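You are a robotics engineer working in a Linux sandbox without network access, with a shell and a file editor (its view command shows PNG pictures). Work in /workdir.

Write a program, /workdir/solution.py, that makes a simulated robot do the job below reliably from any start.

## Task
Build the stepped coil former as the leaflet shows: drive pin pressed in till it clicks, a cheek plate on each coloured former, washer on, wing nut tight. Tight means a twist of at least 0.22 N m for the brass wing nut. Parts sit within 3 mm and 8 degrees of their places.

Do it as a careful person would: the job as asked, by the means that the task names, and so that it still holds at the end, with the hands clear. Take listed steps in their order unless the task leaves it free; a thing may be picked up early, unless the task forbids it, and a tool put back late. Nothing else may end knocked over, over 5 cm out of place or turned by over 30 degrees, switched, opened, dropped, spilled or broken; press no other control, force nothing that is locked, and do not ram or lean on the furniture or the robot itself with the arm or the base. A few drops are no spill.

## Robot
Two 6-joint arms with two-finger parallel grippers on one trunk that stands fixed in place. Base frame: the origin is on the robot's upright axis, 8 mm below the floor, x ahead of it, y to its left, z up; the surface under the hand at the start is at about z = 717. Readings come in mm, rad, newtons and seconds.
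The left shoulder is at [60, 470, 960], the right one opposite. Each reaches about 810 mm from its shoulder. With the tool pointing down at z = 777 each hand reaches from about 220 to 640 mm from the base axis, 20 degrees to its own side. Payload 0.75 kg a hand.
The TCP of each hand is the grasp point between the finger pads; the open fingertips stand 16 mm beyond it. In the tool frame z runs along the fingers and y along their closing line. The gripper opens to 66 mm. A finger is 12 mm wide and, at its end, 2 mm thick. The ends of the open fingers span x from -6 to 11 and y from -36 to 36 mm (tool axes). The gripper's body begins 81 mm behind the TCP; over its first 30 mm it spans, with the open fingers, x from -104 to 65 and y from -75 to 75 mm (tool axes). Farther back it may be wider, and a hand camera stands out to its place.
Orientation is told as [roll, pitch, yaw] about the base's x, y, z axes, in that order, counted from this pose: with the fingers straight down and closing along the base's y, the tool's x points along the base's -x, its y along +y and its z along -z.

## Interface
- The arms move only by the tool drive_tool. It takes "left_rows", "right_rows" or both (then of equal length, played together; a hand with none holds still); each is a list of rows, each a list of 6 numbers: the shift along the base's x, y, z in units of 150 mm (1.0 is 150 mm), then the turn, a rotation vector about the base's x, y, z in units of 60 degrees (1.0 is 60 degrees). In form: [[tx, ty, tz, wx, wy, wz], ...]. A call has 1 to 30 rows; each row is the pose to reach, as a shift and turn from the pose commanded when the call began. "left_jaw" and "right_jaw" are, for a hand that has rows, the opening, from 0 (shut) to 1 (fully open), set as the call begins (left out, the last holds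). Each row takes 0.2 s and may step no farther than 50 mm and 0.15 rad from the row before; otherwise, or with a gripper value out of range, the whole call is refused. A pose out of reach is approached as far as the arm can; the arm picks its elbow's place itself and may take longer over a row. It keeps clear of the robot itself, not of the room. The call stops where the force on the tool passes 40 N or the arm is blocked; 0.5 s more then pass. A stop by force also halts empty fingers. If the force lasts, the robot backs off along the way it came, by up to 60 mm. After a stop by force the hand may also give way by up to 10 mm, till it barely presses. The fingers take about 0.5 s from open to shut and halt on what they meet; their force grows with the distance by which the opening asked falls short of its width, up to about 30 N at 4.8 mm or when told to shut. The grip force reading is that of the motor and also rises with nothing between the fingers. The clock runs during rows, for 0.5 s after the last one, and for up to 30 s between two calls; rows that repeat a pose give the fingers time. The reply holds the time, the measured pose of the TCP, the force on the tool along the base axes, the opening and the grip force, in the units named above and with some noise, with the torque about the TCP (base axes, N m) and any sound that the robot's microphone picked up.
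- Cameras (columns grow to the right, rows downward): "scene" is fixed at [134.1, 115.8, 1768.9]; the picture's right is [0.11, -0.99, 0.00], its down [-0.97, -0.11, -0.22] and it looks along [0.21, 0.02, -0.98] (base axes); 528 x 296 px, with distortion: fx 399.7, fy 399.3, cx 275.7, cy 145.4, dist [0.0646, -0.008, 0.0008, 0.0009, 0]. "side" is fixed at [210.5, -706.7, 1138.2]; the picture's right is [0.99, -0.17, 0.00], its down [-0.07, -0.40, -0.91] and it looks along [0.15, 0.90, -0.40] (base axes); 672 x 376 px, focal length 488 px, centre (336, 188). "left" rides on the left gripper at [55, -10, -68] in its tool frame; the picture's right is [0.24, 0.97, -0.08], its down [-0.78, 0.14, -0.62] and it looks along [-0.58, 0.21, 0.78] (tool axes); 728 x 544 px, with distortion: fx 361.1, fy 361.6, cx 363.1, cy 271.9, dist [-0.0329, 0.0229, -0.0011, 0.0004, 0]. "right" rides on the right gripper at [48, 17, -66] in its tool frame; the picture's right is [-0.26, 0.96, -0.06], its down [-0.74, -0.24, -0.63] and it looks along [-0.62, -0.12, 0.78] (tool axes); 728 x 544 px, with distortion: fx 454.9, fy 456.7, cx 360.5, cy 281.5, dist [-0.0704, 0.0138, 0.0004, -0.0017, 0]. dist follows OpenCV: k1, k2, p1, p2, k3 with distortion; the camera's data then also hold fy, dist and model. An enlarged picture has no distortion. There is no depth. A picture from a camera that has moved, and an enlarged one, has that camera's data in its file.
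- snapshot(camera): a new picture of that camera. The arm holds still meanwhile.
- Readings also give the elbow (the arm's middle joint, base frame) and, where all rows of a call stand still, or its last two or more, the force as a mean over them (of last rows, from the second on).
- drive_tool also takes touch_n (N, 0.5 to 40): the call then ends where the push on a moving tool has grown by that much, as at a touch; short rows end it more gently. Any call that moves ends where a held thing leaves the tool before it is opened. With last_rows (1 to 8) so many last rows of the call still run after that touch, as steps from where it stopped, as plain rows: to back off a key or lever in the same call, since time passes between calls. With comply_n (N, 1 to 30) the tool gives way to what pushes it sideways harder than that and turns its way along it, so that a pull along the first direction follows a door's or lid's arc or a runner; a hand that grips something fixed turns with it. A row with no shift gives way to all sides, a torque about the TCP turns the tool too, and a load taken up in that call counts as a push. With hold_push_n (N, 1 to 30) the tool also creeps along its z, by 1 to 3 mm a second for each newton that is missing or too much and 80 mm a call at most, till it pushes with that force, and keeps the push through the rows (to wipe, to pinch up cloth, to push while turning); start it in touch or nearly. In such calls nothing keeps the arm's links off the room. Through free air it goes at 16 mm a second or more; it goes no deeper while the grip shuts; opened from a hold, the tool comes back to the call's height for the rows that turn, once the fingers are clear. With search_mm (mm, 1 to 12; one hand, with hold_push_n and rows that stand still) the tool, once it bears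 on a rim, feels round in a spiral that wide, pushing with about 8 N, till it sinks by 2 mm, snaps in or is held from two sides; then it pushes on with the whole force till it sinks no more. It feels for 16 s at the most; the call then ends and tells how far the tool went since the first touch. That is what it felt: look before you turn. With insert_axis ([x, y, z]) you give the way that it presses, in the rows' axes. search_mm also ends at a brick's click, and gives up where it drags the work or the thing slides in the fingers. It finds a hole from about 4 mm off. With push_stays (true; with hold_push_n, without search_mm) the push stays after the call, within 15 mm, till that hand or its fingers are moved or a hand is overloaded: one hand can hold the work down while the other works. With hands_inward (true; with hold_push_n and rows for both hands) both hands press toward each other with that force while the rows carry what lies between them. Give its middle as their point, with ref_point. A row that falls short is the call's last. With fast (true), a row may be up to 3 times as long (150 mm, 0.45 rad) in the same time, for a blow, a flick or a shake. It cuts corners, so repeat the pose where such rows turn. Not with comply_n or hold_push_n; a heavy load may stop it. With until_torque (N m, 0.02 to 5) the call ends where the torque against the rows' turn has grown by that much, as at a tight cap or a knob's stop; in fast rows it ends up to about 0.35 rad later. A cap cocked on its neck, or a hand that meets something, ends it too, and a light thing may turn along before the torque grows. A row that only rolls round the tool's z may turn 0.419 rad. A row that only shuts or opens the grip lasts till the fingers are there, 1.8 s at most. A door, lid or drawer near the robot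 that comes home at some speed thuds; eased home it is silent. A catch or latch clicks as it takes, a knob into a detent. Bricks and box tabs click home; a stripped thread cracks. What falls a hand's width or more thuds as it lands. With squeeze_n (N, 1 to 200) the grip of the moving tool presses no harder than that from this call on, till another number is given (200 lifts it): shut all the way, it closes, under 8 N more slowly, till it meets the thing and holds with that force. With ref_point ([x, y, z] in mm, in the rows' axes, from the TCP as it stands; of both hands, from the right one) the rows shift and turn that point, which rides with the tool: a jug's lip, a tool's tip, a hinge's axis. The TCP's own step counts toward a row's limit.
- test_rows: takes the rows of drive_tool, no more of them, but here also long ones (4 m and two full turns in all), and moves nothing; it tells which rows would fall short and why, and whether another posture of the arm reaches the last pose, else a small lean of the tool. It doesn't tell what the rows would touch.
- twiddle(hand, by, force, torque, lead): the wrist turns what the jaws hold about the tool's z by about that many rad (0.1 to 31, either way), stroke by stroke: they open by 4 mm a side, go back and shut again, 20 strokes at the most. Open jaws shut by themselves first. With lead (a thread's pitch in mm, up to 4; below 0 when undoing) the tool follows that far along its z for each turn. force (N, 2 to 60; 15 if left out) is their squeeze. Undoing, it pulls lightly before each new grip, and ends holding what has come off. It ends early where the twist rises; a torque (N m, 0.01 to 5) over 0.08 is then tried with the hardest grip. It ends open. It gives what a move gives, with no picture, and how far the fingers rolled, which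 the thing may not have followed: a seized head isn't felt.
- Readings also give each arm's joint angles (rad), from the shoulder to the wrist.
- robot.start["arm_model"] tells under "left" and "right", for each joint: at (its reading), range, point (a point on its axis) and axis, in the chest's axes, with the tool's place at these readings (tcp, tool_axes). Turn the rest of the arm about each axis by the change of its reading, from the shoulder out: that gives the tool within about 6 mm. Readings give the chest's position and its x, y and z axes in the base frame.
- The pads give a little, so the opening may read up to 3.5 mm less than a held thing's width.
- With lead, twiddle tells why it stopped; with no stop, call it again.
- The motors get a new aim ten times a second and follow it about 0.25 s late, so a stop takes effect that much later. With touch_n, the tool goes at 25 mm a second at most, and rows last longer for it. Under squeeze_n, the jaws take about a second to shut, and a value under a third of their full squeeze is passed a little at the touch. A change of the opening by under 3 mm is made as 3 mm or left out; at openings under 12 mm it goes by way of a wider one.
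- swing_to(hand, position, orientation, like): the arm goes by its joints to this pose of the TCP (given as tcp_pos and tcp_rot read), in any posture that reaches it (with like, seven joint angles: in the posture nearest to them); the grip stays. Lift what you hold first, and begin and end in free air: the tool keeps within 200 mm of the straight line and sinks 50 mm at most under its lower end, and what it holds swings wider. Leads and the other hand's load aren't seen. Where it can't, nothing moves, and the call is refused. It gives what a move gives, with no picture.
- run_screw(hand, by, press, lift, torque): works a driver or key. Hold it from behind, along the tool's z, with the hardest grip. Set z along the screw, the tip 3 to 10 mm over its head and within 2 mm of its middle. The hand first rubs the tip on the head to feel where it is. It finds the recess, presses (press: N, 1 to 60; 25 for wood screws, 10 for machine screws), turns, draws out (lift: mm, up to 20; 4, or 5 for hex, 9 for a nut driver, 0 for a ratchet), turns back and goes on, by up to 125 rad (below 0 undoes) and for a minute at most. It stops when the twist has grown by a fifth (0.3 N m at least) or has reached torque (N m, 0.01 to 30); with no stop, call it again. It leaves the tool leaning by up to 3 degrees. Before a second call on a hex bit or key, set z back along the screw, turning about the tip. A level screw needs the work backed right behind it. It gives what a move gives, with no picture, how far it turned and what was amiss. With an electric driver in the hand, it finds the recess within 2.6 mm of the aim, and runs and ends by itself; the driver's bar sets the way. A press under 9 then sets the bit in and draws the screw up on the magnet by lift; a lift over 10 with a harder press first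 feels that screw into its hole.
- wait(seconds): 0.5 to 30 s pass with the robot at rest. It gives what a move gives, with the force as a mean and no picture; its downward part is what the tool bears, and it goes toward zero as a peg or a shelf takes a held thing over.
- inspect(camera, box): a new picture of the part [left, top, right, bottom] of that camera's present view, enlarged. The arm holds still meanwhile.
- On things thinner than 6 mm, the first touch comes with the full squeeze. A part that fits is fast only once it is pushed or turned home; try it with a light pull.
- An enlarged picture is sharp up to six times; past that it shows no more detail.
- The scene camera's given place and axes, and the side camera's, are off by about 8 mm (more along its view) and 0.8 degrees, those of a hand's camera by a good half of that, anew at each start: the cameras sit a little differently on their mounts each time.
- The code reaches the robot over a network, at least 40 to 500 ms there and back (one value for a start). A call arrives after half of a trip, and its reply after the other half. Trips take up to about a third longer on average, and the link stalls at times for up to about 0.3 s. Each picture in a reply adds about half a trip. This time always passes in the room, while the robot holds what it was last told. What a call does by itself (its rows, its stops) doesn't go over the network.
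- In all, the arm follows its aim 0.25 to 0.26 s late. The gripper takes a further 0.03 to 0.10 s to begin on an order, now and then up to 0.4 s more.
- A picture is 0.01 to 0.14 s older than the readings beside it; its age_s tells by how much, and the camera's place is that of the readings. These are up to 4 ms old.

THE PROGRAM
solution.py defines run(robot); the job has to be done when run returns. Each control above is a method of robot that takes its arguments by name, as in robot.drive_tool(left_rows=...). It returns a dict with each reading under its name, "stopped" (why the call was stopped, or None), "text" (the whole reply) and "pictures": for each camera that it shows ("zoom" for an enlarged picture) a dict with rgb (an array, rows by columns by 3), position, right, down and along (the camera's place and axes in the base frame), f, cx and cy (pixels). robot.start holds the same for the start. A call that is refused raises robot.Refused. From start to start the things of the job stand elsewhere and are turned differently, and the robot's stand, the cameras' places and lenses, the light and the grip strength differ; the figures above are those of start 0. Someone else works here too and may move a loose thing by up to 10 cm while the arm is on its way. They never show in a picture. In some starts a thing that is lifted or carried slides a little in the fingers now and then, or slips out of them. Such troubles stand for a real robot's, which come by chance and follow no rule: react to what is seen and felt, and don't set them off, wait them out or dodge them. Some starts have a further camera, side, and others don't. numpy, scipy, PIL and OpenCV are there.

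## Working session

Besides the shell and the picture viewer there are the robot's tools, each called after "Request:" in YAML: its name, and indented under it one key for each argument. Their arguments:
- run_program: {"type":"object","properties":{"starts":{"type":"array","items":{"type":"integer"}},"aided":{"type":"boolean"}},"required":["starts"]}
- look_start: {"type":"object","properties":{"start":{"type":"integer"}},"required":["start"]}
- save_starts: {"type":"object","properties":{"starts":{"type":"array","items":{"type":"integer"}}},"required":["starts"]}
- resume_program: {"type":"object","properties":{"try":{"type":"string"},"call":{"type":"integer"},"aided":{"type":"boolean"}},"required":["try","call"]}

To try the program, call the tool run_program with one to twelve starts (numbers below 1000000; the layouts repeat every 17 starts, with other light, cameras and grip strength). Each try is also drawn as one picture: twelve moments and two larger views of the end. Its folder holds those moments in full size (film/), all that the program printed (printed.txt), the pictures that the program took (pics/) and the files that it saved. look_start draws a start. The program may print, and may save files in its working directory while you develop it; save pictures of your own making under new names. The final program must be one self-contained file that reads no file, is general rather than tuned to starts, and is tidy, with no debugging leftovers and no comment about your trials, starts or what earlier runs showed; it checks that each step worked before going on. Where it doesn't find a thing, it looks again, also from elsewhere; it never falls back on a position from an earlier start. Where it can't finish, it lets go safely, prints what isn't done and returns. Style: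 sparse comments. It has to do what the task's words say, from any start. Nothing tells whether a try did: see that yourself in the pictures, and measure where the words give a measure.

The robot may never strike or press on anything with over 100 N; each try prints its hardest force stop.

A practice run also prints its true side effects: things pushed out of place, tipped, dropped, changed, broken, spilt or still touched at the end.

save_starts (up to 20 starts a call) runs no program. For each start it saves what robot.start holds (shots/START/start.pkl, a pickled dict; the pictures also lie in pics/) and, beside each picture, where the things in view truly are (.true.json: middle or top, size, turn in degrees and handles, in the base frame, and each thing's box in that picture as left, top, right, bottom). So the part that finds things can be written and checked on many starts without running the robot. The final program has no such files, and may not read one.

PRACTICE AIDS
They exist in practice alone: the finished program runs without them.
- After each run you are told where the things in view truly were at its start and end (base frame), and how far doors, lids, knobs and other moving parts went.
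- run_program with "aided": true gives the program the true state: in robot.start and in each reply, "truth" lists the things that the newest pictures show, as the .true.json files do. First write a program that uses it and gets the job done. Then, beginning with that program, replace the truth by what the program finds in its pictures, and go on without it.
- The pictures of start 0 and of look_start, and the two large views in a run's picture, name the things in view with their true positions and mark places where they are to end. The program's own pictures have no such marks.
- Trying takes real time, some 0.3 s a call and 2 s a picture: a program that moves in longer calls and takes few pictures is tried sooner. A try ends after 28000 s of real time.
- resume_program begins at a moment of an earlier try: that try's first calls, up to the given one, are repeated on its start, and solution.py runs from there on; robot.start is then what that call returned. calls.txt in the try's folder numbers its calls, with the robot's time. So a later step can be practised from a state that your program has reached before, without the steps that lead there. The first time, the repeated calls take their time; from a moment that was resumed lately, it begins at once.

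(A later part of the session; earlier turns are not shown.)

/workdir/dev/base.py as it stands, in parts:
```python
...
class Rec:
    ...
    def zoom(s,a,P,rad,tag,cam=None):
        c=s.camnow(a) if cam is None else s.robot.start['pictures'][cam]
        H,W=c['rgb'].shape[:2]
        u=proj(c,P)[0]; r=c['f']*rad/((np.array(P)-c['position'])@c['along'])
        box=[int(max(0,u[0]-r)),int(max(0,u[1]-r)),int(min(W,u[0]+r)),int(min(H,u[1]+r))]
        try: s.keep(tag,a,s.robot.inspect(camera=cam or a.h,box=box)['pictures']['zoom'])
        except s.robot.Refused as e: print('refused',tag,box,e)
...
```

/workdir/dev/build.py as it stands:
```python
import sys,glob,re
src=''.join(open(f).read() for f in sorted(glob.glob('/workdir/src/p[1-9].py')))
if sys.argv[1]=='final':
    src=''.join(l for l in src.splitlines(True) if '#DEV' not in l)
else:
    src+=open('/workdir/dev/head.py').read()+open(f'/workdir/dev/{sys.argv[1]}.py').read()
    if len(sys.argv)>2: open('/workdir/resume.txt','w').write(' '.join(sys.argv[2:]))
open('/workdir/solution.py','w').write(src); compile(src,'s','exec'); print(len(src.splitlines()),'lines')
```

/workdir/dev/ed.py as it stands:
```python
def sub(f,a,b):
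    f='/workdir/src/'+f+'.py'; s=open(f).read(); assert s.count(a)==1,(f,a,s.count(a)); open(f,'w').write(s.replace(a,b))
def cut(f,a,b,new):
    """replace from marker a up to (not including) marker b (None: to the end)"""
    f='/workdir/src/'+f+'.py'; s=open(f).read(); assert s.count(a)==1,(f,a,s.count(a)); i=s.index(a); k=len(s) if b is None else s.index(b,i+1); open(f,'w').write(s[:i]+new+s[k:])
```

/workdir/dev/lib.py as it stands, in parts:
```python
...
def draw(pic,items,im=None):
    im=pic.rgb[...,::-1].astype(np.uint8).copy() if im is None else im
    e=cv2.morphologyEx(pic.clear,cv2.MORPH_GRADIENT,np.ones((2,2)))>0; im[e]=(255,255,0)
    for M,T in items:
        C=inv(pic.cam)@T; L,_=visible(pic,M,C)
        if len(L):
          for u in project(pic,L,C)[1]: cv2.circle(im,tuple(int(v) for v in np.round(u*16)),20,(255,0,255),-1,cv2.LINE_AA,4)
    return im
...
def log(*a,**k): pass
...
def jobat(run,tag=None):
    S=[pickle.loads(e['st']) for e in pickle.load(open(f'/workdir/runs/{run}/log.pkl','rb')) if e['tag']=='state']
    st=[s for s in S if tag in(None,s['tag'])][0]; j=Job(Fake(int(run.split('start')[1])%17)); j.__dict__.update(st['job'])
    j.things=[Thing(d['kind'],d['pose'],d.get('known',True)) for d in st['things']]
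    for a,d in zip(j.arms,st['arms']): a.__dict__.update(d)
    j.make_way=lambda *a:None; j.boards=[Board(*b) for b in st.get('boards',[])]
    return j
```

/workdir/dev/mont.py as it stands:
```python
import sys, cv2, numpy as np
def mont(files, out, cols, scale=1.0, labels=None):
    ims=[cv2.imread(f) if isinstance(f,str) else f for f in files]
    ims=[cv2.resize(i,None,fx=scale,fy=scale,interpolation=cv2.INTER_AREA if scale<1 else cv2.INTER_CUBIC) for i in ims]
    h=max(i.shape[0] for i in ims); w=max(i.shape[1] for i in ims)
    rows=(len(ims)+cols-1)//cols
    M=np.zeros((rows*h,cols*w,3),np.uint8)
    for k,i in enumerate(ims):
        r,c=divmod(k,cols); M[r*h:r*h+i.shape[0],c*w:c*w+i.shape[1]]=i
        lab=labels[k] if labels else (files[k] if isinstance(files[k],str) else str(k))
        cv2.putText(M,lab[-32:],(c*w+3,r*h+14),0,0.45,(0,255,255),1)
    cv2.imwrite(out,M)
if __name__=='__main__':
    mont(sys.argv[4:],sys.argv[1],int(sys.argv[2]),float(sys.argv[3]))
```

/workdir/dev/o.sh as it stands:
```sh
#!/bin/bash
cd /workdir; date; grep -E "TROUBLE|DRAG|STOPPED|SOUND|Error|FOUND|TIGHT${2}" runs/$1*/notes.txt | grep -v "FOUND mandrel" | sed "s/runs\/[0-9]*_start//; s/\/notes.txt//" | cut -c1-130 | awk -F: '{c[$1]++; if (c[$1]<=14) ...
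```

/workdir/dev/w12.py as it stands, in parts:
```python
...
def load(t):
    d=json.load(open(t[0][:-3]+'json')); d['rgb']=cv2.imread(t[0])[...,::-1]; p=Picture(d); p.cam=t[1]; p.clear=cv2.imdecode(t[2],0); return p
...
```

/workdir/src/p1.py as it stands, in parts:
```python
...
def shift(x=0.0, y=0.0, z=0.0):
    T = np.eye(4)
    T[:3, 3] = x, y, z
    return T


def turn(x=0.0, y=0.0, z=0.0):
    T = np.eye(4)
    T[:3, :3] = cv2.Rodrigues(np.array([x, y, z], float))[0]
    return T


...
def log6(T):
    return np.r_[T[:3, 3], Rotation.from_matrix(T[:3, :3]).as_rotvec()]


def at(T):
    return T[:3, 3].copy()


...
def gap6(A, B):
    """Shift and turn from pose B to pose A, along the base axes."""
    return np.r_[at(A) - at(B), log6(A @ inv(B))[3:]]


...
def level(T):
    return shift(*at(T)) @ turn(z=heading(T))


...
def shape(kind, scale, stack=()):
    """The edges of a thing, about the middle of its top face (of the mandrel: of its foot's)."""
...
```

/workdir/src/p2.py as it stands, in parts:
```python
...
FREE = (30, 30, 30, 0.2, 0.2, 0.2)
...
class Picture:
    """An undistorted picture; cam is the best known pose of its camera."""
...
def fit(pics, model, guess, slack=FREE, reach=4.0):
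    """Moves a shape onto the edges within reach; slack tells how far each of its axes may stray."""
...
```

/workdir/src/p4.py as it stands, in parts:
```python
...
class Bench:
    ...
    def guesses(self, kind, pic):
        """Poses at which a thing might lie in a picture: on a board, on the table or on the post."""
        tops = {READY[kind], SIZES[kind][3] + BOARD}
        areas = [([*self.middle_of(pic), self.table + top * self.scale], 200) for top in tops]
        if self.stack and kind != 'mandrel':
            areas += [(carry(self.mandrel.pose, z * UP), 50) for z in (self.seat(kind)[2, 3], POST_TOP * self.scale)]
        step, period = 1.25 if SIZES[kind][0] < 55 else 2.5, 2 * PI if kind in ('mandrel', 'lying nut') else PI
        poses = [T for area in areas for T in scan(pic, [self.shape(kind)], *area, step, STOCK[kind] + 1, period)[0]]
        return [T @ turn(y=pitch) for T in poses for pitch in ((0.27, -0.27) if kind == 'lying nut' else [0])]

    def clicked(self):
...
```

```bash
cd /workdir/dev && cat > w30.py <<'E'
from lib import *
run='043_start69'
E=[e for e in pickle.load(open(f'/workdir/runs/{run}/log.pkl','rb')) if e['tag']=='show' and 915<e['call']<965]
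j=jobat('038_start69'); M=shape('lying nut',j.scale); ims=[]
prev=None
for e in E:
    if e['name'].startswith('spot nut'): prev=e['poses'][0]; continue
    if not e['name'].startswith('nut'): continue
    f=f"/workdir/runs/{run}/pics/{e['call']}_zoom.json"
    if not os.path.exists(f): print('no',f); continue
    d=json.load(open(f)); d['rgb']=cv2.imread(f[:-4]+'png')[...,::-1]; p=Picture(d); p.cam=e['cam']; p.clear=cv2.imdecode(e['clear'],0)
    print(e['call'],e['name'],log6(inv(level(prev))@prev)[3:])
    for sl in [(3,3,1.5,.03,.03,.1),(3,3,1.5,.1,.1,.1),(3,3,3,.1,.1,.1),(3,3,3,.2,.2,.2)]:
        for r in (2.5,7):
            g=fit([p],M,prev,sl,r); print('   ',sl,r,round(g.quality,2),log6(inv(prev)@g.pose))
    ims.append(draw(p,[(M,g.pose)])[60:300,240:480])
mont(ims,'/workdir/v/m1.png',3,1.8)
E
timeout 200 python3 w30.py
```

```text
924 nut 0.52 [-0.01 -0.27 -0.  ]
    (3, 3, 1.5, 0.03, 0.03, 0.1) 2.5 0.52 [ 0.76  0.48  1.29  0.01  0.02 -0.03]
    (3, 3, 1.5, 0.03, 0.03, 0.1) 7 0.55 [ 2.62  1.04  2.33 -0.    0.01 -0.09]
    (3, 3, 1.5, 0.1, 0.1, 0.1) 2.5 0.52 [ 0.83  0.56  1.18 -0.    0.1  -0.05]
    (3, 3, 1.5, 0.1, 0.1, 0.1) 7 0.54 [ 1.42  0.53  1.5   0.    0.09 -0.06]
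    (3, 3, 3, 0.1, 0.1, 0.1) 2.5 0.58 [ 3.98  0.54  2.94  0.02  0.04 -0.1 ]
    (3, 3, 3, 0.1, 0.1, 0.1) 7 0.59 [ 3.99  0.52  2.92  0.02  0.04 -0.09]
    (3, 3, 3, 0.2, 0.2, 0.2) 2.5 0.61 [ 3.47  0.59  2.61  0.04  0.03 -0.12]
    (3, 3, 3, 0.2, 0.2, 0.2) 7 0.58 [ 2.97  0.53  2.42  0.02  0.07 -0.09]
no /workdir/runs/043_start69/pics/937_zoom.json
no /workdir/runs/043_start69/pics/950_zoom.json
no /workdir/runs/043_start69/pics/963_zoom.json
```

```bash
cd /workdir/dev && cat > w30.py <<'E'
from lib import *
run='043_start69'
E=[e for e in pickle.load(open(f'/workdir/runs/{run}/log.pkl','rb')) if e['tag']=='show']
j=jobat('038_start69'); M=shape('lying nut',j.scale); ims=[]
lying=[int(l.split()[0]) for l in open(f'/workdir/runs/{run}/notes.txt') if 'FOUND lying' in l]
def pic(e):
    fs=[f for f in glob.glob(f'/workdir/runs/{run}/pics/*zoom.png') if abs(int(os.path.basename(f).split('_')[0])-e['call'])<25]
    t=cv2.resize(cv2.imdecode(e['jpg'],1),(48,36),interpolation=cv2.INTER_AREA).astype(float)
    f=min(fs,key=lambda f:np.abs(cv2.resize(cv2.imread(f),(48,36),interpolation=cv2.INTER_AREA)-t).mean())
    d=json.load(open(f[:-3]+'json')); d['rgb']=cv2.imread(f)[...,::-1]; p=Picture(d); p.cam=e['cam']; p.clear=cv2.imdecode(e['clear'],0); return p
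for k,e in enumerate(E[:-1]):
    if e['call'] in lying and E[k+1]['name'].startswith('nut'):
        prev=e['poses'][0]; e2=E[k+1]; p=pic(e2); p0=pic(e)
        print(e2['call'],e2['name'],at(prev),log6(inv(level(prev))@prev)[3:])
        for dz in (0,3,-3):
          for r in (2.5,7):
            g=fit([p],M,shift(z=dz)@prev,(3,3,1.5,.03,.03,.1),r); print('   ',dz,r,round(g.quality,2),gap6(g.pose,prev))
        g=max((fit([p,p0],M,shift(z=dz)@prev,FREE,2.5) for dz in (0,3,-3)),key=lambda f:f.quality); print('   both',round(g.quality,2),gap6(g.pose,prev))
        ims.append(draw(p,[(M,g.pose)])[40:280,240:480])
mont(ims,'/workdir/v/m1.png',4,1.4)
E
timeout 200 python3 w30.py
```

```text
652 nut 0.85 [ 376.67 -270.49  726.56] [ 0.    0.27 -0.  ]
    0 2.5 0.29 [ 0.27 -1.48 -0.22  0.   -0.01  0.02]
    0 7 0.28 [ 0.25  1.37 -0.24 -0.01 -0.02  0.09]
    3 2.5 0.31 [-0.34 -1.74  4.26  0.   -0.03  0.06]
    3 7 0.28 [-0.43  0.9   1.67 -0.   -0.    0.04]
    -3 2.5 0.18 [ 0.54  1.41 -3.44 -0.    0.    0.01]
    -3 7 0.26 [ 1.31  0.1  -2.45 -0.   -0.01  0.03]
   both 0.3 [ 0.62 -2.17  2.52  0.08 -0.02  0.19]
714 nut 0.76 [ 385.98 -253.06  728.48] [-0.03 -0.22 -0.  ]
    0 2.5 0.43 [ 0.46  0.66 -0.64  0.   -0.01 -0.04]
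    0 7 0.42 [-0.93  1.39  0.92 -0.01 -0.01 -0.01]
    3 2.5 0.45 [-1.66  0.02  4.38 -0.02  0.   -0.04]
    3 7 0.45 [-1.68  0.01  4.46 -0.01  0.   -0.04]
    -3 2.5 0.36 [ 1.03  1.11 -3.16 -0.02  0.01 -0.03]
    -3 7 0.37 [ 0.81  1.05 -2.21 -0.   -0.01 -0.04]
   both 0.45 [ 0.5   0.84 -0.57  0.13  0.01 -0.02]
748 nut 0.70 [ 391.64 -261.99  726.76] [-0.    0.25  0.  ]
    0 2.5 0.1 [-0.38 -0.71  0.01 -0.    0.   -0.01]
    0 7 0.17 [-1.37  1.54  1.05 -0.01  0.01 -0.03]
    3 2.5 0.17 [ 0.45  0.56  3.01 -0.01  0.   -0.03]
    3 7 0.19 [-0.57  1.52  3.61 -0.    0.   -0.  ]
    -3 2.5 0.15 [-0.41  1.46 -2.66  0.01 -0.01  0.04]
    -3 7 0.19 [-0.32  1.7  -2.67  0.01 -0.01  0.03]
   both 0.26 [ 0.42 -0.1  -1.91 -0.05 -0.11  0.08]
862 nut 0.92 [ 317.52 -198.45  727.03] [-0.18 -0.25 -0.02]
    0 2.5 0.06 [ 0.01  0.66 -0.09  0.    0.   -0.01]
    0 7 0.06 [-0.09  0.62 -0.09  0.    0.   -0.01]
    3 2.5 0.15 [ 0.15 -0.99  3.04  0.    0.   -0.01]
    3 7 0.11 [ 0.49 -0.49  3.21  0.    0.   -0.  ]
    -3 2.5 0.08 [-0.37  0.06 -2.9   0.    0.   -0.01]
    -3 7 0.09 [-2.06 -0.68 -3.18 -0.   -0.    0.01]
   both 0.17 [ 1.34  0.83 -0.31 -0.05  0.02  0.04]
924 nut 0.52 [ 300.22 -220.85  724.6 ] [-0.01 -0.27 -0.  ]
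    0 2.5 0.52 [ 0.42  0.46  1.44  0.02  0.02 -0.03]
    0 7 0.55 [ 1.98  0.92  2.93  0.02  0.01 -0.09]
    3 2.5 0.44 [ 0.59 -0.26  3.46 -0.02  0.    0.06]
    3 7 0.93 [-1.13  3.2   1.24 -0.1   0.04 -0.09]
    -3 2.5 0.4 [ 1.47 -1.15 -2.18 -0.01  0.01 -0.05]
    -3 7 0.4 [1.34 0.84 0.06 0.01 0.01 0.03]
   both 0.4 [-2.53  1.12  0.11 -0.01 -0.11 -0.03]
937 nut 0.47 [ 300.64 -220.88  724.53] [ 0.   -0.27  0.  ]
    0 2.5 0.47 [ 1.16 -0.17  1.05  0.02 -0.01 -0.07]
    0 7 0.84 [-0.41  1.89  0.87 -0.07  0.02 -0.14]
    3 2.5 0.49 [ 0.43  0.8   2.99  0.03  0.02 -0.07]
    3 7 0.82 [-0.13  1.82  1.19 -0.06  0.02 -0.15]
    -3 2.5 0.37 [-0.46  1.43 -2.81  0.01  0.   -0.04]
    -3 7 0.53 [-1.72  1.78 -1.27 -0.01  0.06 -0.13]
   both 0.42 [-1.17  0.82 -0.51 -0.06 -0.06  0.02]
950 nut 0.53 [ 300.73 -220.76  724.71] [-0.   -0.27 -0.  ]
    0 2.5 0.19 [-0.66 -0.18 -0.57 -0.   -0.01 -0.02]
    0 7 0.34 [-0.24 -1.77 -0.28  0.   -0.01 -0.02]
    3 2.5 0.29 [ 0.51 -0.4   3.13  0.    0.   -0.03]
    3 7 0.31 [ 0.86 -2.4   2.8   0.02 -0.02 -0.11]
    -3 2.5 0.31 [-0.05  0.54 -2.72  0.01 -0.   -0.06]
    -3 7 0.29 [ 0.86 -0.07 -2.42 -0.    0.01  0.07]
   both 0.34 [ 0.24 -0.05  3.04 -0.02 -0.02 -0.03]
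963 nut 0.81 [ 300.23 -221.07  727.27] [ 0.2  -0.26  0.03]
    0 2.5 0.21 [-0.6  -1.08  0.09 -0.01  0.   -0.  ]
    0 7 0.21 [-0.44 -1.09  0.21 -0.    0.   -0.01]
    3 2.5 0.23 [ 0.78 -0.27  3.2  -0.    0.   -0.03]
    3 7 0.17 [ 1.15  0.57  2.71 -0.   -0.01  0.01]
    -3 2.5 0.14 [ 0.25  0.44 -2.72 -0.   -0.01  0.02]
    -3 7 0.25 [-2.23  0.42 -2.46  0.    0.    0.04]
   both 0.25 [ 0.24 -1.07  0.79  0.1  -0.07 -0.1 ]
```

```bash
cd /workdir/dev && python3 - <<'E'
from ed import *
sub('p4',"""        return [T @ turn(y=pitch) for T in poses for pitch in ((0.27, -0.27) if kind == 'lying nut' else [0])]
""","""        tilts = product((0, 0.2, -0.2), (0.27, -0.27)) if kind == 'lying nut' else [(0, 0)]
        return [T @ turn(*tilt) for tilt, T in product(tilts, poses)]
""")
E
cd /workdir && python3 dev/build.py full && timeout 560 python3 dev/dry.py 5 2>&1 | tail -3; rm -rf src_044; cp -r src src_044
```

```text
1891 lines
DONE
5 [566] [1032.599999999999]
```

Request:
run_program:
  starts: [26,27,28,29,30,31,32,33,34,86]

```text
start 26: the program ran to its end; ended at 1556 s after 838 calls; force stops 0; side effects: none; picture: runs/044_start26/film.png
truly, at the start (base frame, mm): mandrel foot middle [435.0, 139.0, 764.0], turned 73.0 degrees; white former middle [429.0, -14.0, 717.0], turned -117.0 degrees; brown cheek plate middle [459.0, 524.0, 721.0], turned -12.0 degrees; blue former middle [318.0, 35.0, 717.0], turned -25.0 degrees; brown cheek plate middle [442.0, 442.0, 721.0], turned -12.0 degrees; green former middle [302.0, -43.0, 717.0], turned -13.0 degrees; brown cheek plate middle [425.0, 360.0, 721.0], turned -12.0 degrees; yellow former middle [346.0, -204.0, 717.0], turned 83.0 degrees; brown cheek plate middle [346.0, 548.0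, 721.0], turned -12.0 degrees; red former middle [389.0, -91.0, 717.0], turned 96.0 degrees; brown cheek plate middle [329.0, 463.0, 721.0], turned 168.0 degrees; wide washer middle [309.0, 380.0, 721.0], turned -87.0 degrees; drive pin middle [292.0, -139.0, 757.0], turned 37.0 degrees; brass wing nut middle [259.0, -155.0, 722.0], turned 62.0 degrees; former board middle [353.0, -73.0, 718.0], turned -98.0 degrees; cheek board middle [385.0, 454.0, 711.0], turned -102.0 degrees
truly, at the end (base frame, mm): mandrel foot middle [435.0, 139.0, 764.0], turned 73.0 degrees; white former middle [435.0, 139.0, 738.0], turned 73.0 degrees; brown cheek plate middle [435.0, 139.0, 793.0], turned -108.0 degrees; blue former middle [435.0, 139.0, 754.0], turned -107.0 degrees; brown cheek plate middle [435.0, 138.0, 762.0], turned -107.0 degrees; green former middle [435.0, 139.0, 769.0], turned 73.0 degrees; brown cheek plate middle [435.0, 139.0, 746.0], turned -107.0 degrees; yellow former middle [435.0, 139.0, 785.0], turned -107.0 degrees; brown cheek plate middle [435.0, 139.0, 808.0], turned -109.0 degrees; red former middle [435.0, 139.0, 801.0], turned -108.0 degrees; brown cheek plate middle [435.0, 139.0, 777.0], turned 72.0 degrees; wide washer middle [434.0, 138.0, 812.0], turned -111.0 degrees; drive pin middle [441.0, 157.0, 765.0], turned 22.0 degrees; brass wing nut middle [435.0, 139.0, 824.0], turned 166.0 degrees; cheek board middle [385.0, 454.0, 711.0], turned -102.0 degrees; copper wire middle [675.0, 514.0, 711.0]
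DONE

start 27: the program ran to its end; ended at 1531 s after 844 calls; force stops 0; side effects: none; picture: runs/044_start27/film.png
truly, at the start (base frame, mm): mandrel foot middle [343.0, 194.0, 761.0], turned 127.0 degrees; white former middle [300.0, 43.0, 715.0], turned -175.0 degrees; brown cheek plate middle [360.0, 573.0, 720.0], turned -2.0 degrees; blue former middle [405.0, 39.0, 715.0], turned 145.0 degrees; brown cheek plate middle [357.0, 485.0, 720.0], turned -2.0 degrees; green former middle [342.0, -31.0, 715.0], turned 143.0 degrees; brown cheek plate middle [354.0, 398.0, 720.0], turned -2.0 degrees; yellow former middle [354.0, -125.0, 715.0], turned -75.0 degrees; brown cheek plate middle [232.0, 577.0, 720.0], turned -2.0 degrees; red former middle [406.0, -91.0, 715.0], turned -159.0 degrees; brown cheek plate middle [229.0, 495.0, 720.0], turned 173.0 degrees; wide washer middle [227.0, 402.0, 720.0], turned -111.0 degrees; drive pin middle [323.0, -147.0, 754.0], turned 40.0 degrees; brass wing nut middle [260.0, -98.0, 719.0], turned 119.0 degrees; former board middle [351.0, -38.0, 715.0], turned -91.0 degrees; cheek board middle [293.0, 487.0, 710.0], turned -92.0 degrees
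truly, at the end (base frame, mm): mandrel foot middle [343.0, 194.0, 761.0], turned 127.0 degrees; white former middle [343.0, 194.0, 736.0], turned 127.0 degrees; brown cheek plate middle [343.0, 194.0, 789.0], turned -53.0 degrees; blue former middle [343.0, 194.0, 751.0], turned 127.0 degrees; brown cheek plate middle [343.0, 194.0, 759.0], turned -53.0 degrees; green former middle [343.0, 194.0, 766.0], turned -53.0 degrees; brown cheek plate middle [343.0, 194.0, 743.0], turned -53.0 degrees; yellow former middle [343.0, 194.0, 782.0], turned 127.0 degrees; brown cheek plate middle [343.0, 194.0, 804.0], turned -54.0 degrees; red former middle [343.0, 194.0, 797.0], turned 127.0 degrees; brown cheek plate middle [343.0, 194.0, 774.0], turned 127.0 degrees; wide washer middle [343.0, 194.0, 808.0], turned -147.0 degrees; drive pin middle [331.0, 210.0, 762.0], turned 120.0 degrees; brass wing nut middle [343.0, 194.0, 820.0], turned -159.0 degrees; cheek board middle [293.0, 487.0, 710.0], turned -92.0 degrees; copper wire middle [560.0, 628.0, 709.0]
DONE

start 28: the program ran to its end; ended at 1590 s after 818 calls; force stops 0; side effects: none; picture: runs/044_start28/film.png
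truly, at the start (base frame, mm): mandrel foot middle [448.0, 113.0, 778.0], turned -85.0 degrees; white former middle [321.0, -18.0, 731.0], turned -37.0 degrees; brown cheek plate middle [452.0, 461.0, 735.0], turned -9.0 degrees; blue former middle [296.0, -71.0, 731.0], turned 150.0 degrees; brown cheek plate middle [437.0, 367.0, 735.0], turned -9.0 degrees; green former middle [417.0, -15.0, 731.0], turned 150.0 degrees; brown cheek plate middle [423.0, 273.0, 735.0], turned -9.0 degrees; yellow former middle [419.0, -82.0, 731.0], turned 113.0 degrees; brown cheek plate middle [330.0, 479.0, 735.0], turned -9.0 degrees; red former middle [326.0, -250.0, 728.0], turned -72.0 degrees; brown cheek plate middle [315.0, 385.0, 735.0], turned -9.0 degrees; wide washer middle [301.0, 291.0, 734.0], turned -101.0 degrees; drive pin middle [283.0, -191.0, 771.0], turned -14.0 degrees; brass wing nut middle [332.0, -137.0, 736.0], turned -143.0 degrees; former board middle [350.0, -103.0, 732.0], turned -104.0 degrees; cheek board middle [376.0, 376.0, 725.0], turned -99.0 degrees
truly, at the end (base frame, mm): mandrel foot middle [352.0, 114.0, 778.0], turned -57.0 degrees; white former middle [352.0, 113.0, 752.0], turned -57.0 degrees; brown cheek plate middle [352.0, 113.0, 807.0], turned -59.0 degrees; blue former middle [352.0, 114.0, 768.0], turned 122.0 degrees; brown cheek plate middle [352.0, 114.0, 776.0], turned -58.0 degrees; green former middle [352.0, 114.0, 783.0], turned -58.0 degrees; brown cheek plate middle [352.0, 113.0, 760.0], turned -57.0 degrees; yellow former middle [352.0, 113.0, 799.0], turned 121.0 degrees; brown cheek plate middle [352.0, 114.0, 822.0], turned -58.0 degrees; red former middle [352.0, 113.0, 814.0], turned -59.0 degrees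; brown cheek plate middle [352.0, 113.0, 791.0], turned -58.0 degrees; wide washer middle [352.0, 114.0, 825.0], turned -152.0 degrees; drive pin middle [362.0, 97.0, 779.0], turned -119.0 degrees; brass wing nut middle [352.0, 114.0, 837.0], turned -97.0 degrees; cheek board middle [376.0, 376.0, 725.0], turned -99.0 degrees; copper wire middle [654.0, 510.0, 726.0]
DONE

start 29: the program ran to its end; ended at 1365 s after 769 calls; force stops 0; side effects: none; picture: runs/044_start29/film.png
truly, at the start (base frame, mm): mandrel foot middle [393.0, -32.0, 768.0], turned 160.0 degrees; white former middle [257.0, -185.0, 722.0], turned 176.0 degrees; brown cheek plate middle [438.0, 310.0, 727.0], turned -6.0 degrees; blue former middle [361.0, -333.0, 722.0], turned 6.0 degrees; brown cheek plate middle [428.0, 217.0, 727.0], turned -6.0 degrees; green former middle [356.0, -200.0, 722.0], turned -88.0 degrees; brown cheek plate middle [419.0, 125.0, 727.0], turned -6.0 degrees; yellow former middle [307.0, -390.0, 722.0], turned 174.0 degrees; brown cheek plate middle [303.0, 320.0, 727.0], turned -173.0 degrees; red former middle [390.0, -266.0, 722.0], turned 179.0 degrees; brown cheek plate middle [300.0, 233.0, 727.0], turned 176.0 degrees; wide washer middle [287.0, 139.0, 727.0], turned 66.0 degrees; drive pin middle [254.0, -350.0, 761.0], turned 163.0 degrees; brass wing nut middle [225.0, -355.0, 727.0], turned 146.0 degrees; former board middle [309.0, -272.0, 723.0], turned -94.0 degrees; cheek board middle [363.0, 224.0, 717.0], turned -96.0 degrees
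truly, at the end (base frame, mm): mandrel foot middle [336.0, -3.0, 768.0], turned 172.0 degrees; white former middle [336.0, -3.0, 743.0], turned 172.0 degrees; brown cheek plate middle [336.0, -3.0, 810.0], turned -9.0 degrees; blue former middle [336.0, -3.0, 758.0], turned -8.0 degrees; brown cheek plate middle [336.0, -3.0, 780.0], turned -8.0 degrees; green former middle [336.0, -3.0, 773.0], turned 172.0 degrees; brown cheek plate middle [336.0, -3.0, 750.0], turned -8.0 degrees; yellow former middle [336.0, -3.0, 788.0], turned 172.0 degrees; brown cheek plate middle [336.0, -3.0, 795.0], turned 172.0 degrees; red former middle [336.0, -3.0, 803.0], turned 171.0 degrees; brown cheek plate middle [336.0, -3.0, 765.0], turned 172.0 degrees; wide washer middle [336.0, -4.0, 814.0], turned -48.0 degrees; drive pin middle [317.0, 0.0, 768.0], turned 129.0 degrees; brass wing nut middle [336.0, -3.0, 826.0], turned 140.0 degrees; former board middle [309.0, -272.0, 723.0], turned -94.0 degrees; cheek board middle [368.0, 217.0, 717.0], turned -99.0 degrees
DONE

start 30: the program ran to its end; ended at 1487 s after 787 calls; force stops 0; side effects: none; picture: runs/044_start30/film.png
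truly, at the start (base frame, mm): mandrel foot middle [371.0, 163.0, 775.0], turned 122.0 degrees; white former middle [327.0, 18.0, 728.0], turned -153.0 degrees; brown cheek plate middle [339.0, 535.0, 732.0], turned 5.0 degrees; blue former middle [449.0, 24.0, 728.0], turned -180.0 degrees; brown cheek plate middle [346.0, 450.0, 732.0], turned 5.0 degrees; green former middle [399.0, -210.0, 725.0], turned -161.0 degrees; brown cheek plate middle [353.0, 366.0, 732.0], turned 5.0 degrees; yellow former middle [412.0, -137.0, 728.0], turned 107.0 degrees; brown cheek plate middle [224.0, 527.0, 732.0], turned 12.0 degrees; red former middle [410.0, -78.0, 728.0], turned 179.0 degrees; brown cheek plate middle [231.0, 440.0, 732.0], turned -10.0 degrees; wide washer middle [233.0, 356.0, 732.0], turned -95.0 degrees; drive pin middle [339.0, -171.0, 768.0], turned -96.0 degrees; brass wing nut middle [330.0, -66.0, 733.0], turned 79.0 degrees; former board middle [373.0, -61.0, 729.0], turned -91.0 degrees; cheek board middle [286.0, 446.0, 723.0], turned -85.0 degrees
truly, at the end (base frame, mm): mandrel foot middle [444.0, 182.0, 775.0], turned 118.0 degrees; white former middle [444.0, 182.0, 750.0], turned 118.0 degrees; brown cheek plate middle [444.0, 182.0, 803.0], turned -63.0 degrees; blue former middle [444.0, 182.0, 765.0], turned 118.0 degrees; brown cheek plate middle [444.0, 182.0, 773.0], turned -62.0 degrees; green former middle [444.0, 183.0, 780.0], turned 118.0 degrees; brown cheek plate middle [444.0, 182.0, 757.0], turned -62.0 degrees; yellow former middle [444.0, 182.0, 796.0], turned -62.0 degrees; brown cheek plate middle [444.0, 182.0, 819.0], turned -62.0 degrees; red former middle [444.0, 182.0, 811.0], turned 117.0 degrees; brown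 cheek plate middle [444.0, 183.0, 788.0], turned -62.0 degrees; wide washer middle [445.0, 182.0, 822.0], turned -100.0 degrees; drive pin middle [435.0, 199.0, 776.0], turned -145.0 degrees; brass wing nut middle [444.0, 182.0, 834.0], turned 97.0 degrees; cheek board middle [286.0, 445.0, 723.0], turned -85.0 degrees; copper wire middle [584.0, 590.0, 723.0]
DONE

start 31: the program ran to its end; ended at 1567 s after 879 calls; force stops 0; side effects: none; picture: runs/044_start31/film.png
truly, at the start (base frame, mm): mandrel foot middle [340.0, 129.0, 762.0], turned 4.0 degrees; white former middle [361.0, -6.0, 716.0], turned 139.0 degrees; brown cheek plate middle [357.0, 494.0, 721.0], turned 2.0 degrees; blue former middle [260.0, -25.0, 716.0], turned 55.0 degrees; brown cheek plate middle [360.0, 405.0, 721.0], turned 2.0 degrees; green former middle [287.0, -240.0, 714.0], turned 81.0 degrees; brown cheek plate middle [364.0, 317.0, 721.0], turned 2.0 degrees; yellow former middle [356.0, -238.0, 709.0], turned -175.0 degrees; brown cheek plate middle [241.0, 489.0, 721.0], turned -18.0 degrees; red former middle [346.0, -72.0, 716.0], turned -171.0 degrees; brown cheek plate middle [241.0, 402.0, 721.0], turned 167.0 degrees; wide washer middle [243.0, 312.0, 720.0], turned 73.0 degrees; drive pin middle [293.0, -194.0, 754.0], turned -105.0 degrees; brass wing nut middle [236.0, -196.0, 721.0], turned 82.0 degrees; former board middle [319.0, -97.0, 717.0], turned -88.0 degrees; coil former leaflet middle [667.0, 119.0, 837.0], turned -88.0 degrees
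truly, at the end (base frame, mm): mandrel foot middle [288.0, 85.0, 762.0], turned -5.0 degrees; white former middle [288.0, 85.0, 737.0], turned 175.0 degrees; brown cheek plate middle [288.0, 85.0, 803.0], turned -6.0 degrees; blue former middle [288.0, 85.0, 752.0], turned 175.0 degrees; brown cheek plate middle [288.0, 85.0, 774.0], turned -5.0 degrees; green former middle [288.0, 85.0, 766.0], turned -5.0 degrees; brown cheek plate middle [288.0, 85.0, 744.0], turned -5.0 degrees; yellow former middle [288.0, 85.0, 781.0], turned 175.0 degrees; brown cheek plate middle [288.0, 85.0, 788.0], turned -6.0 degrees; red former middle [288.0, 85.0, 796.0], turned 174.0 degrees; brown cheek plate middle [288.0, 85.0, 759.0], turned 175.0 degrees; wide washer middle [288.0, 85.0, 806.0], turned 46.0 degrees; drive pin middle [306.0, 83.0, 762.0], turned 91.0 degrees; brass wing nut middle [288.0, 85.0, 818.0], turned -154.0 degrees; cheek board middle [304.0, 404.0, 711.0], turned -86.0 degrees; copper wire middle [570.0, 544.0, 712.0]
DONE

start 32: the program ran to its end; ended at 1635 s after 818 calls; force stops 0; side effects: none; picture: runs/044_start32/film.png
truly, at the start (base frame, mm): mandrel foot middle [471.0, 150.0, 775.0], turned -22.0 degrees; white former middle [303.0, 21.0, 726.0], turned -48.0 degrees; brown cheek plate middle [413.0, 533.0, 731.0], turned 0.0 degrees; blue former middle [426.0, 4.0, 726.0], turned -92.0 degrees; brown cheek plate middle [413.0, 444.0, 731.0], turned 0.0 degrees; green former middle [310.0, -69.0, 726.0], turned -54.0 degrees; brown cheek plate middle [413.0, 355.0, 731.0], turned 0.0 degrees; yellow former middle [380.0, -123.0, 726.0], turned -154.0 degrees; brown cheek plate middle [289.0, 536.0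, 731.0], turned -168.0 degrees; red former middle [411.0, -67.0, 726.0], turned 142.0 degrees; brown cheek plate middle [289.0, 443.0, 731.0], turned 15.0 degrees; wide washer middle [284.0, 355.0, 731.0], turned -94.0 degrees; drive pin middle [327.0, -153.0, 767.0], turned -134.0 degrees; brass wing nut middle [358.0, -179.0, 731.0], turned 0.0 degrees; former board middle [358.0, -66.0, 727.0], turned -91.0 degrees; cheek board middle [350.0, 444.0, 721.0], turned -90.0 degrees
truly, at the end (base frame, mm): mandrel foot middle [471.0, 150.0, 775.0], turned -22.0 degrees; white former middle [470.0, 150.0, 748.0], turned -22.0 degrees; brown cheek plate middle [471.0, 150.0, 804.0], turned -22.0 degrees; blue former middle [470.0, 150.0, 764.0], turned -22.0 degrees; brown cheek plate middle [470.0, 150.0, 772.0], turned -22.0 degrees; green former middle [471.0, 150.0, 780.0], turned -23.0 degrees; brown cheek plate middle [470.0, 150.0, 756.0], turned -22.0 degrees; yellow former middle [471.0, 150.0, 796.0], turned 158.0 degrees; brown cheek plate middle [471.0, 150.0, 820.0], turned 155.0 degrees; red former middle [471.0, 150.0, 812.0], turned 157.0 degrees; brown cheek plate middle [471.0, 150.0, 788.0], turned -23.0 degrees; wide washer middle [471.0, 150.0, 823.0], turned -78.0 degrees; drive pin middle [489.0, 142.0, 775.0], turned 147.0 degrees; brass wing nut middle [471.0, 150.0, 836.0], turned -114.0 degrees; cheek board middle [350.0, 444.0, 721.0], turned -90.0 degrees; copper wire middle [625.0, 569.0, 721.0]
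DONE

start 33: the program ran to its end; ended at 944 s after 363 calls; force stops 0; side effects: none; picture: runs/044_start33/film.png
truly, at the start (base frame, mm): mandrel foot middle [384.0, 43.0, 766.0], turned -73.0 degrees; white former middle [347.0, -109.0, 718.0], turned -38.0 degrees; brown cheek plate middle [399.0, 389.0, 722.0], turned 1.0 degrees; blue former middle [269.0, -145.0, 718.0], turned 168.0 degrees; brown cheek plate middle [400.0, 298.0, 722.0], turned 1.0 degrees; green former middle [275.0, -228.0, 718.0], turned 94.0 degrees; brown cheek plate middle [401.0, 207.0, 722.0], turned 1.0 degrees; yellow former middle [412.0, -292.0, 718.0], turned 169.0 degrees; brown cheek plate middle [273.0, 389.0, 722.0], turned -2.0 degrees; red former middle [401.0, -193.0, 718.0], turned 72.0 degrees; brown cheek plate middle [281.0, 293.0, 722.0], turned 9.0 degrees; wide washer middle [278.0, 205.0, 722.0], turned 86.0 degrees; drive pin middle [322.0, -284.0, 758.0], turned 36.0 degrees; brass wing nut middle [295.0, -330.0, 723.0], turned 132.0 degrees; former board middle [336.0, -213.0, 719.0], turned -87.0 degrees; cheek board middle [339.0, 297.0, 712.0], turned -89.0 degrees
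truly, at the end (base frame, mm): mandrel foot middle [312.0, 6.0, 766.0], turned -93.0 degrees; white former middle [348.0, -111.0, 718.0], turned -36.0 degrees; brown cheek plate middle [399.0, 389.0, 722.0], turned 1.0 degrees; blue former middle [269.0, -145.0, 718.0], turned 168.0 degrees; brown cheek plate middle [400.0, 298.0, 722.0], turned 1.0 degrees; green former middle [275.0, -228.0, 718.0], turned 94.0 degrees; brown cheek plate middle [401.0, 207.0, 722.0], turned 1.0 degrees; yellow former middle [412.0, -292.0, 718.0], turned 169.0 degrees; brown cheek plate middle [273.0, 389.0, 722.0], turned -2.0 degrees; red former middle [401.0, -193.0, 718.0], turned 72.0 degrees; brown cheek plate middle [281.0, 293.0, 722.0], turned 9.0 degrees; wide washer middle [278.0, 205.0, 722.0], turned 86.0 degrees; drive pin middle [287.0, -61.0, 730.0], turned 17.0 degrees; brass wing nut middle [295.0, -330.0, 723.0], turned 132.0 degrees; cheek board middle [339.0, 297.0, 712.0], turned -89.0 degrees; former board middle [336.0, -213.0, 719.0], turned -87.0 degrees
ion.py", line 1476, in install
    self.fetch(thing)
    ~~~~~~~~~~^^^^^^^
  File "solution.py", line 1599, in fetch
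    self.take(thing, plan)
    ~~~~~~~~~^^^^^^^^^^^^^
  File "solution.py", line 1270, in take
    self.grasp(thing, plan)
    ~~~~~~~~~~^^^^^^^^^^^^^
  File "solution.py", line 1255, in grasp
    self.refresh(thing, pics, 0.45 if kind == 'pin' else 0.55)
    ~~~~~~~~~~~~^^^^^^^^^^^^^^^^^^^^^^^^^^^^^^^^^^^^^^^^^^^^^^
  File "solution.py", line 1243, in refresh
    raise Trouble(f'the {NAMES[thing.kind]} is not where it was')
<run_path>.Trouble: the drive pin is not where it was

start 34: the program ran to its end; ended at 1611 s after 808 calls; force stops 0; side effects: none; picture: runs/044_start34/film.png
truly, at the start (base frame, mm): mandrel foot middle [371.0, 133.0, 777.0], turned 21.0 degrees; white former middle [279.0, 23.0, 731.0], turned -151.0 degrees; brown cheek plate middle [357.0, 507.0, 737.0], turned 4.0 degrees; blue former middle [382.0, 17.0, 731.0], turned -143.0 degrees; brown cheek plate middle [364.0, 417.0, 737.0], turned 4.0 degrees; green former middle [308.0, -109.0, 731.0], turned -61.0 degrees; brown cheek plate middle [371.0, 326.0, 737.0], turned 4.0 degrees; yellow former middle [305.0, -229.0, 723.0], turned -146.0 degrees; brown cheek plate middle [228.0, 499.0, 737.0], turned 12.0 degrees; red former middle [362.0, -98.0, 731.0], turned 142.0 degrees; brown cheek plate middle [241.0, 407.0, 737.0], turned -176.0 degrees; wide washer middle [248.0, 317.0, 736.0], turned 92.0 degrees; drive pin middle [305.0, -175.0, 770.0], turned 123.0 degrees; brass wing nut middle [249.0, -136.0, 736.0], turned 75.0 degrees; former board middle [337.0, -76.0, 732.0], turned -92.0 degrees; cheek board middle [303.0, 412.0, 726.0], turned -86.0 degrees
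truly, at the end (base frame, mm): mandrel foot middle [303.0, 128.0, 777.0], turned 40.0 degrees; white former middle [303.0, 127.0, 752.0], turned -140.0 degrees; brown cheek plate middle [302.0, 128.0, 820.0], turned -139.0 degrees; blue former middle [303.0, 128.0, 767.0], turned -140.0 degrees; brown cheek plate middle [303.0, 128.0, 790.0], turned -140.0 degrees; green former middle [303.0, 127.0, 782.0], turned 40.0 degrees; brown cheek plate middle [302.0, 127.0, 759.0], turned -140.0 degrees; yellow former middle [303.0, 128.0, 797.0], turned 40.0 degrees; brown cheek plate middle [303.0, 128.0, 805.0], turned 40.0 degrees; red former middle [303.0, 128.0, 813.0], turned 41.0 degrees; brown cheek plate middle [303.0, 128.0, 775.0], turned -140.0 degrees; wide washer middle [302.0, 128.0, 824.0], turned 37.0 degrees; drive pin middle [317.0, 140.0, 778.0], turned -16.0 degrees; brass wing nut middle [303.0, 128.0, 835.0], turned -127.0 degrees; cheek board middle [303.0, 412.0, 726.0], turned -86.0 degrees; copper wire middle [563.0, 565.0, 726.0]
DONE

start 86: the program ran to its end; ended at 1611 s after 816 calls; force stops 0; side effects: none; picture: runs/044_start86/film.png
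truly, at the start (base frame, mm): mandrel foot middle [371.0, 20.0, 772.0], turned 25.0 degrees; white former middle [260.0, -163.0, 727.0], turned 10.0 degrees; brown cheek plate middle [364.0, 360.0, 732.0], turned 3.0 degrees; blue former middle [268.0, -267.0, 727.0], turned 78.0 degrees; brown cheek plate middle [368.0, 274.0, 732.0], turned 3.0 degrees; green former middle [347.0, -181.0, 727.0], turned 23.0 degrees; brown cheek plate middle [372.0, 188.0, 732.0], turned 3.0 degrees; yellow former middle [352.0, -341.0, 727.0], turned 130.0 degrees; brown cheek plate middle [240.0, 356.0, 732.0], turned 10.0 degrees; red former middle [386.0, -259.0, 727.0], turned 63.0 degrees; brown cheek plate middle [242.0, 264.0, 732.0], turned 167.0 degrees; wide washer middle [245.0, 182.0, 731.0], turned 111.0 degrees; drive pin middle [247.0, -316.0, 765.0], turned 88.0 degrees; brass wing nut middle [196.0, -320.0, 731.0], turned -179.0 degrees; former board middle [300.0, -247.0, 728.0], turned -92.0 degrees; cheek board middle [305.0, 271.0, 722.0], turned -87.0 degrees
truly, at the end (base frame, mm): mandrel foot middle [315.0, -23.0, 772.0], turned 24.0 degrees; white former middle [315.0, -23.0, 747.0], turned 24.0 degrees; brown cheek plate middle [315.0, -23.0, 799.0], turned 24.0 degrees; blue former middle [315.0, -23.0, 762.0], turned 24.0 degrees; brown cheek plate middle [315.0, -23.0, 784.0], turned 24.0 degrees; green former middle [315.0, -23.0, 777.0], turned 24.0 degrees; brown cheek plate middle [315.0, -23.0, 755.0], turned -156.0 degrees; yellow former middle [315.0, -23.0, 791.0], turned -156.0 degrees; brown cheek plate middle [315.0, -23.0, 814.0], turned 23.0 degrees; red former middle [315.0, -23.0, 806.0], turned 23.0 degrees; brown cheek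 plate middle [315.0, -23.0, 769.0], turned -156.0 degrees; wide washer middle [315.0, -23.0, 817.0], turned -25.0 degrees; drive pin middle [332.0, -15.0, 772.0], turned -112.0 degrees; brass wing nut middle [315.0, -23.0, 828.0], turned 140.0 degrees; cheek board middle [312.0, 265.0, 722.0], turned -89.0 degrees; former board middle [300.0, -247.0, 728.0], turned -92.0 degrees
DONE
```

```bash
cd /workdir && dev/o.sh 044
```

```text
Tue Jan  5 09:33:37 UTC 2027
26:101 SOUND snap
26:834 TIGHT [0.05 0.18 0.26 0.4  0.52]
27:54 FOUND cheek [230.61 577.76 722.19] 0.0 1.0
27:106 SOUND snap
27:206 STOPPED stopped in row 6 (left hand): the held thing left the tool; the commanded pose is now the measured one
27:206 TROUBLE the blue former slipped out of the fingers
27:220 FOUND blue [403.41  41.95 720.02] 0.0 1.0
27:594 TROUBLE the wing nut is not where it was
27:612 FOUND nut [259.85 -32.27 719.83] 0.0 0.846
27:840 TIGHT [-0.    0.09  0.28  0.31  0.43]
28:49 DRAG [-158.63   20.88    0.  ]
28:129 SOUND snap
28:813 TIGHT [0.03 0.04 0.21 0.3  0.41]
29:45 DRAG [-51.96  30.     0.  ]
29:131 SOUND snap
29:765 TIGHT [ 0.    0.01 -0.03  0.01  0.42]
30:54 FOUND cheek [229.6  525.6  733.55] 0.0 0.803
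30:133 SOUND snap
30:782 TIGHT [0.05 0.06 0.3  0.37 0.5 ]
31:48 DRAG [-42.43 -42.43   0.  ]
31:136 SOUND snap
31:629 TROUBLE the wing nut is not where it was
31:647 FOUND nut [ 237.87 -195.96  720.65] 0.001 0.826
31:874 TIGHT [0.04 0.13 0.28 0.38 0.49]
32:109 SOUND snap
32:813 TIGHT [0.02 0.03 0.23 0.34 0.44]
33:49 DRAG [-64.67 -26.79   0.  ]
33:165 TROUBLE the drive pin does not stand in its hole
33:192 FOUND lying pin [279.98 -86.76 724.82] 1.505 0.708
33:199 TROUBLE the drive pin is not where it was
33:218 FOUND lying pin [ 276.27 -102.06  718.58] 1.246 0.659
33:218 TROUBLE the drive pin cannot be reached
33:234 FOUND lying pin [ 276.64 -100.33  724.85] 1.484 0.615
33:239 TROUBLE the drive pin is not where it was
33:258 FOUND lying pin [ 276.73 -100.25  718.63] 1.262 0.656
33:258 TROUBLE the drive pin cannot be reached
33:274 FOUND lying pin [279.45 -90.69 721.06] 1.38 0.647
33:274 TROUBLE the drive pin cannot be reached
33:290 FOUND lying pin [279.96 -89.   721.95] 1.237 0.662
33:290 TROUBLE the drive pin cannot be reached
34:49 DRAG [-70.   0.   0.]
34:133 SOUND snap
34:803 TIGHT [0.04 0.09 0.27 0.38 0.56]
86:65 FOUND nut [ 191.39 -322.1   732.12] 0.001 0.808
86:124 SOUND snap
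86:812 TIGHT [-0.01 -0.04  0.22  0.37  0.46]
NUT 128 low [0.6  0.64 0.73 0.73 0.76] med 0.83
held cheek 140 low [0.86 0.88 0.89 0.9  0.91] med 0.98
held former 154 low [0.88 0.88 0.91 0.93 0.93] med 1.0
held nut 40 low [0.62 0.63 0.65 0.65 0.68] med 0.8
held pin 38 low [0.72 0.74 0.77 0.79 0.8 ] med 0.88
held washer 28 low [0.77 0.78 0.78 0.79 0.8 ] med 0.87
pin top 41 low [0.47 0.52 0.68 0.71 0.74] med 0.88
refresh cheek 90 low [0.66 0.68 0.75 0.76 0.84] med 1.0
refresh cheek seated 45 low [0.67 0.67 0.68 0.7  0.72] med 0.81
refresh former 128 low [0.92 0.97 0.98 0.98 0.99] med 1.0
refresh former seated 45 low [0.58 0.69 0.7  0.7  0.72] med 0.82
refresh mandrel 278 low [0.61 0.65 0.68 0.7  0.7 ] med 0.85
refresh mandrel seated 19 low [0.72 0.77 0.78 0.78 0.85] med 0.89
refresh nut 29 low [0.46 0.48 0.61 0.64 0.66] med 0.84
refresh pin 26 low [0.38 0.42 0.43 0.44 0.45] med 0.78
refresh washer 18 low [0.86 0.91 0.96 0.99 0.99] med 1.0
refresh washer seated 9 low [0.75 0.78 0.78 0.82 0.82] med 0.82
witness 12 low [0.77 0.81 0.85 0.85 0.86] med 0.87
{'pin': [10, 4, 2, 1, 1], 'former': [45], 'stir': [51], 'cheek': [45, 2], 'washer': [9, 1], 'nut': [9]}
{'pin': [1.0, 1.27, 3.58], 'former': [1.7, 3.18, 4.41], 'cheek': [4.74, 1.59, 2.73], 'washer': [1.28, 1.82, 1.54], 'nut': [1.4, 1.93, 1.91]}
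```

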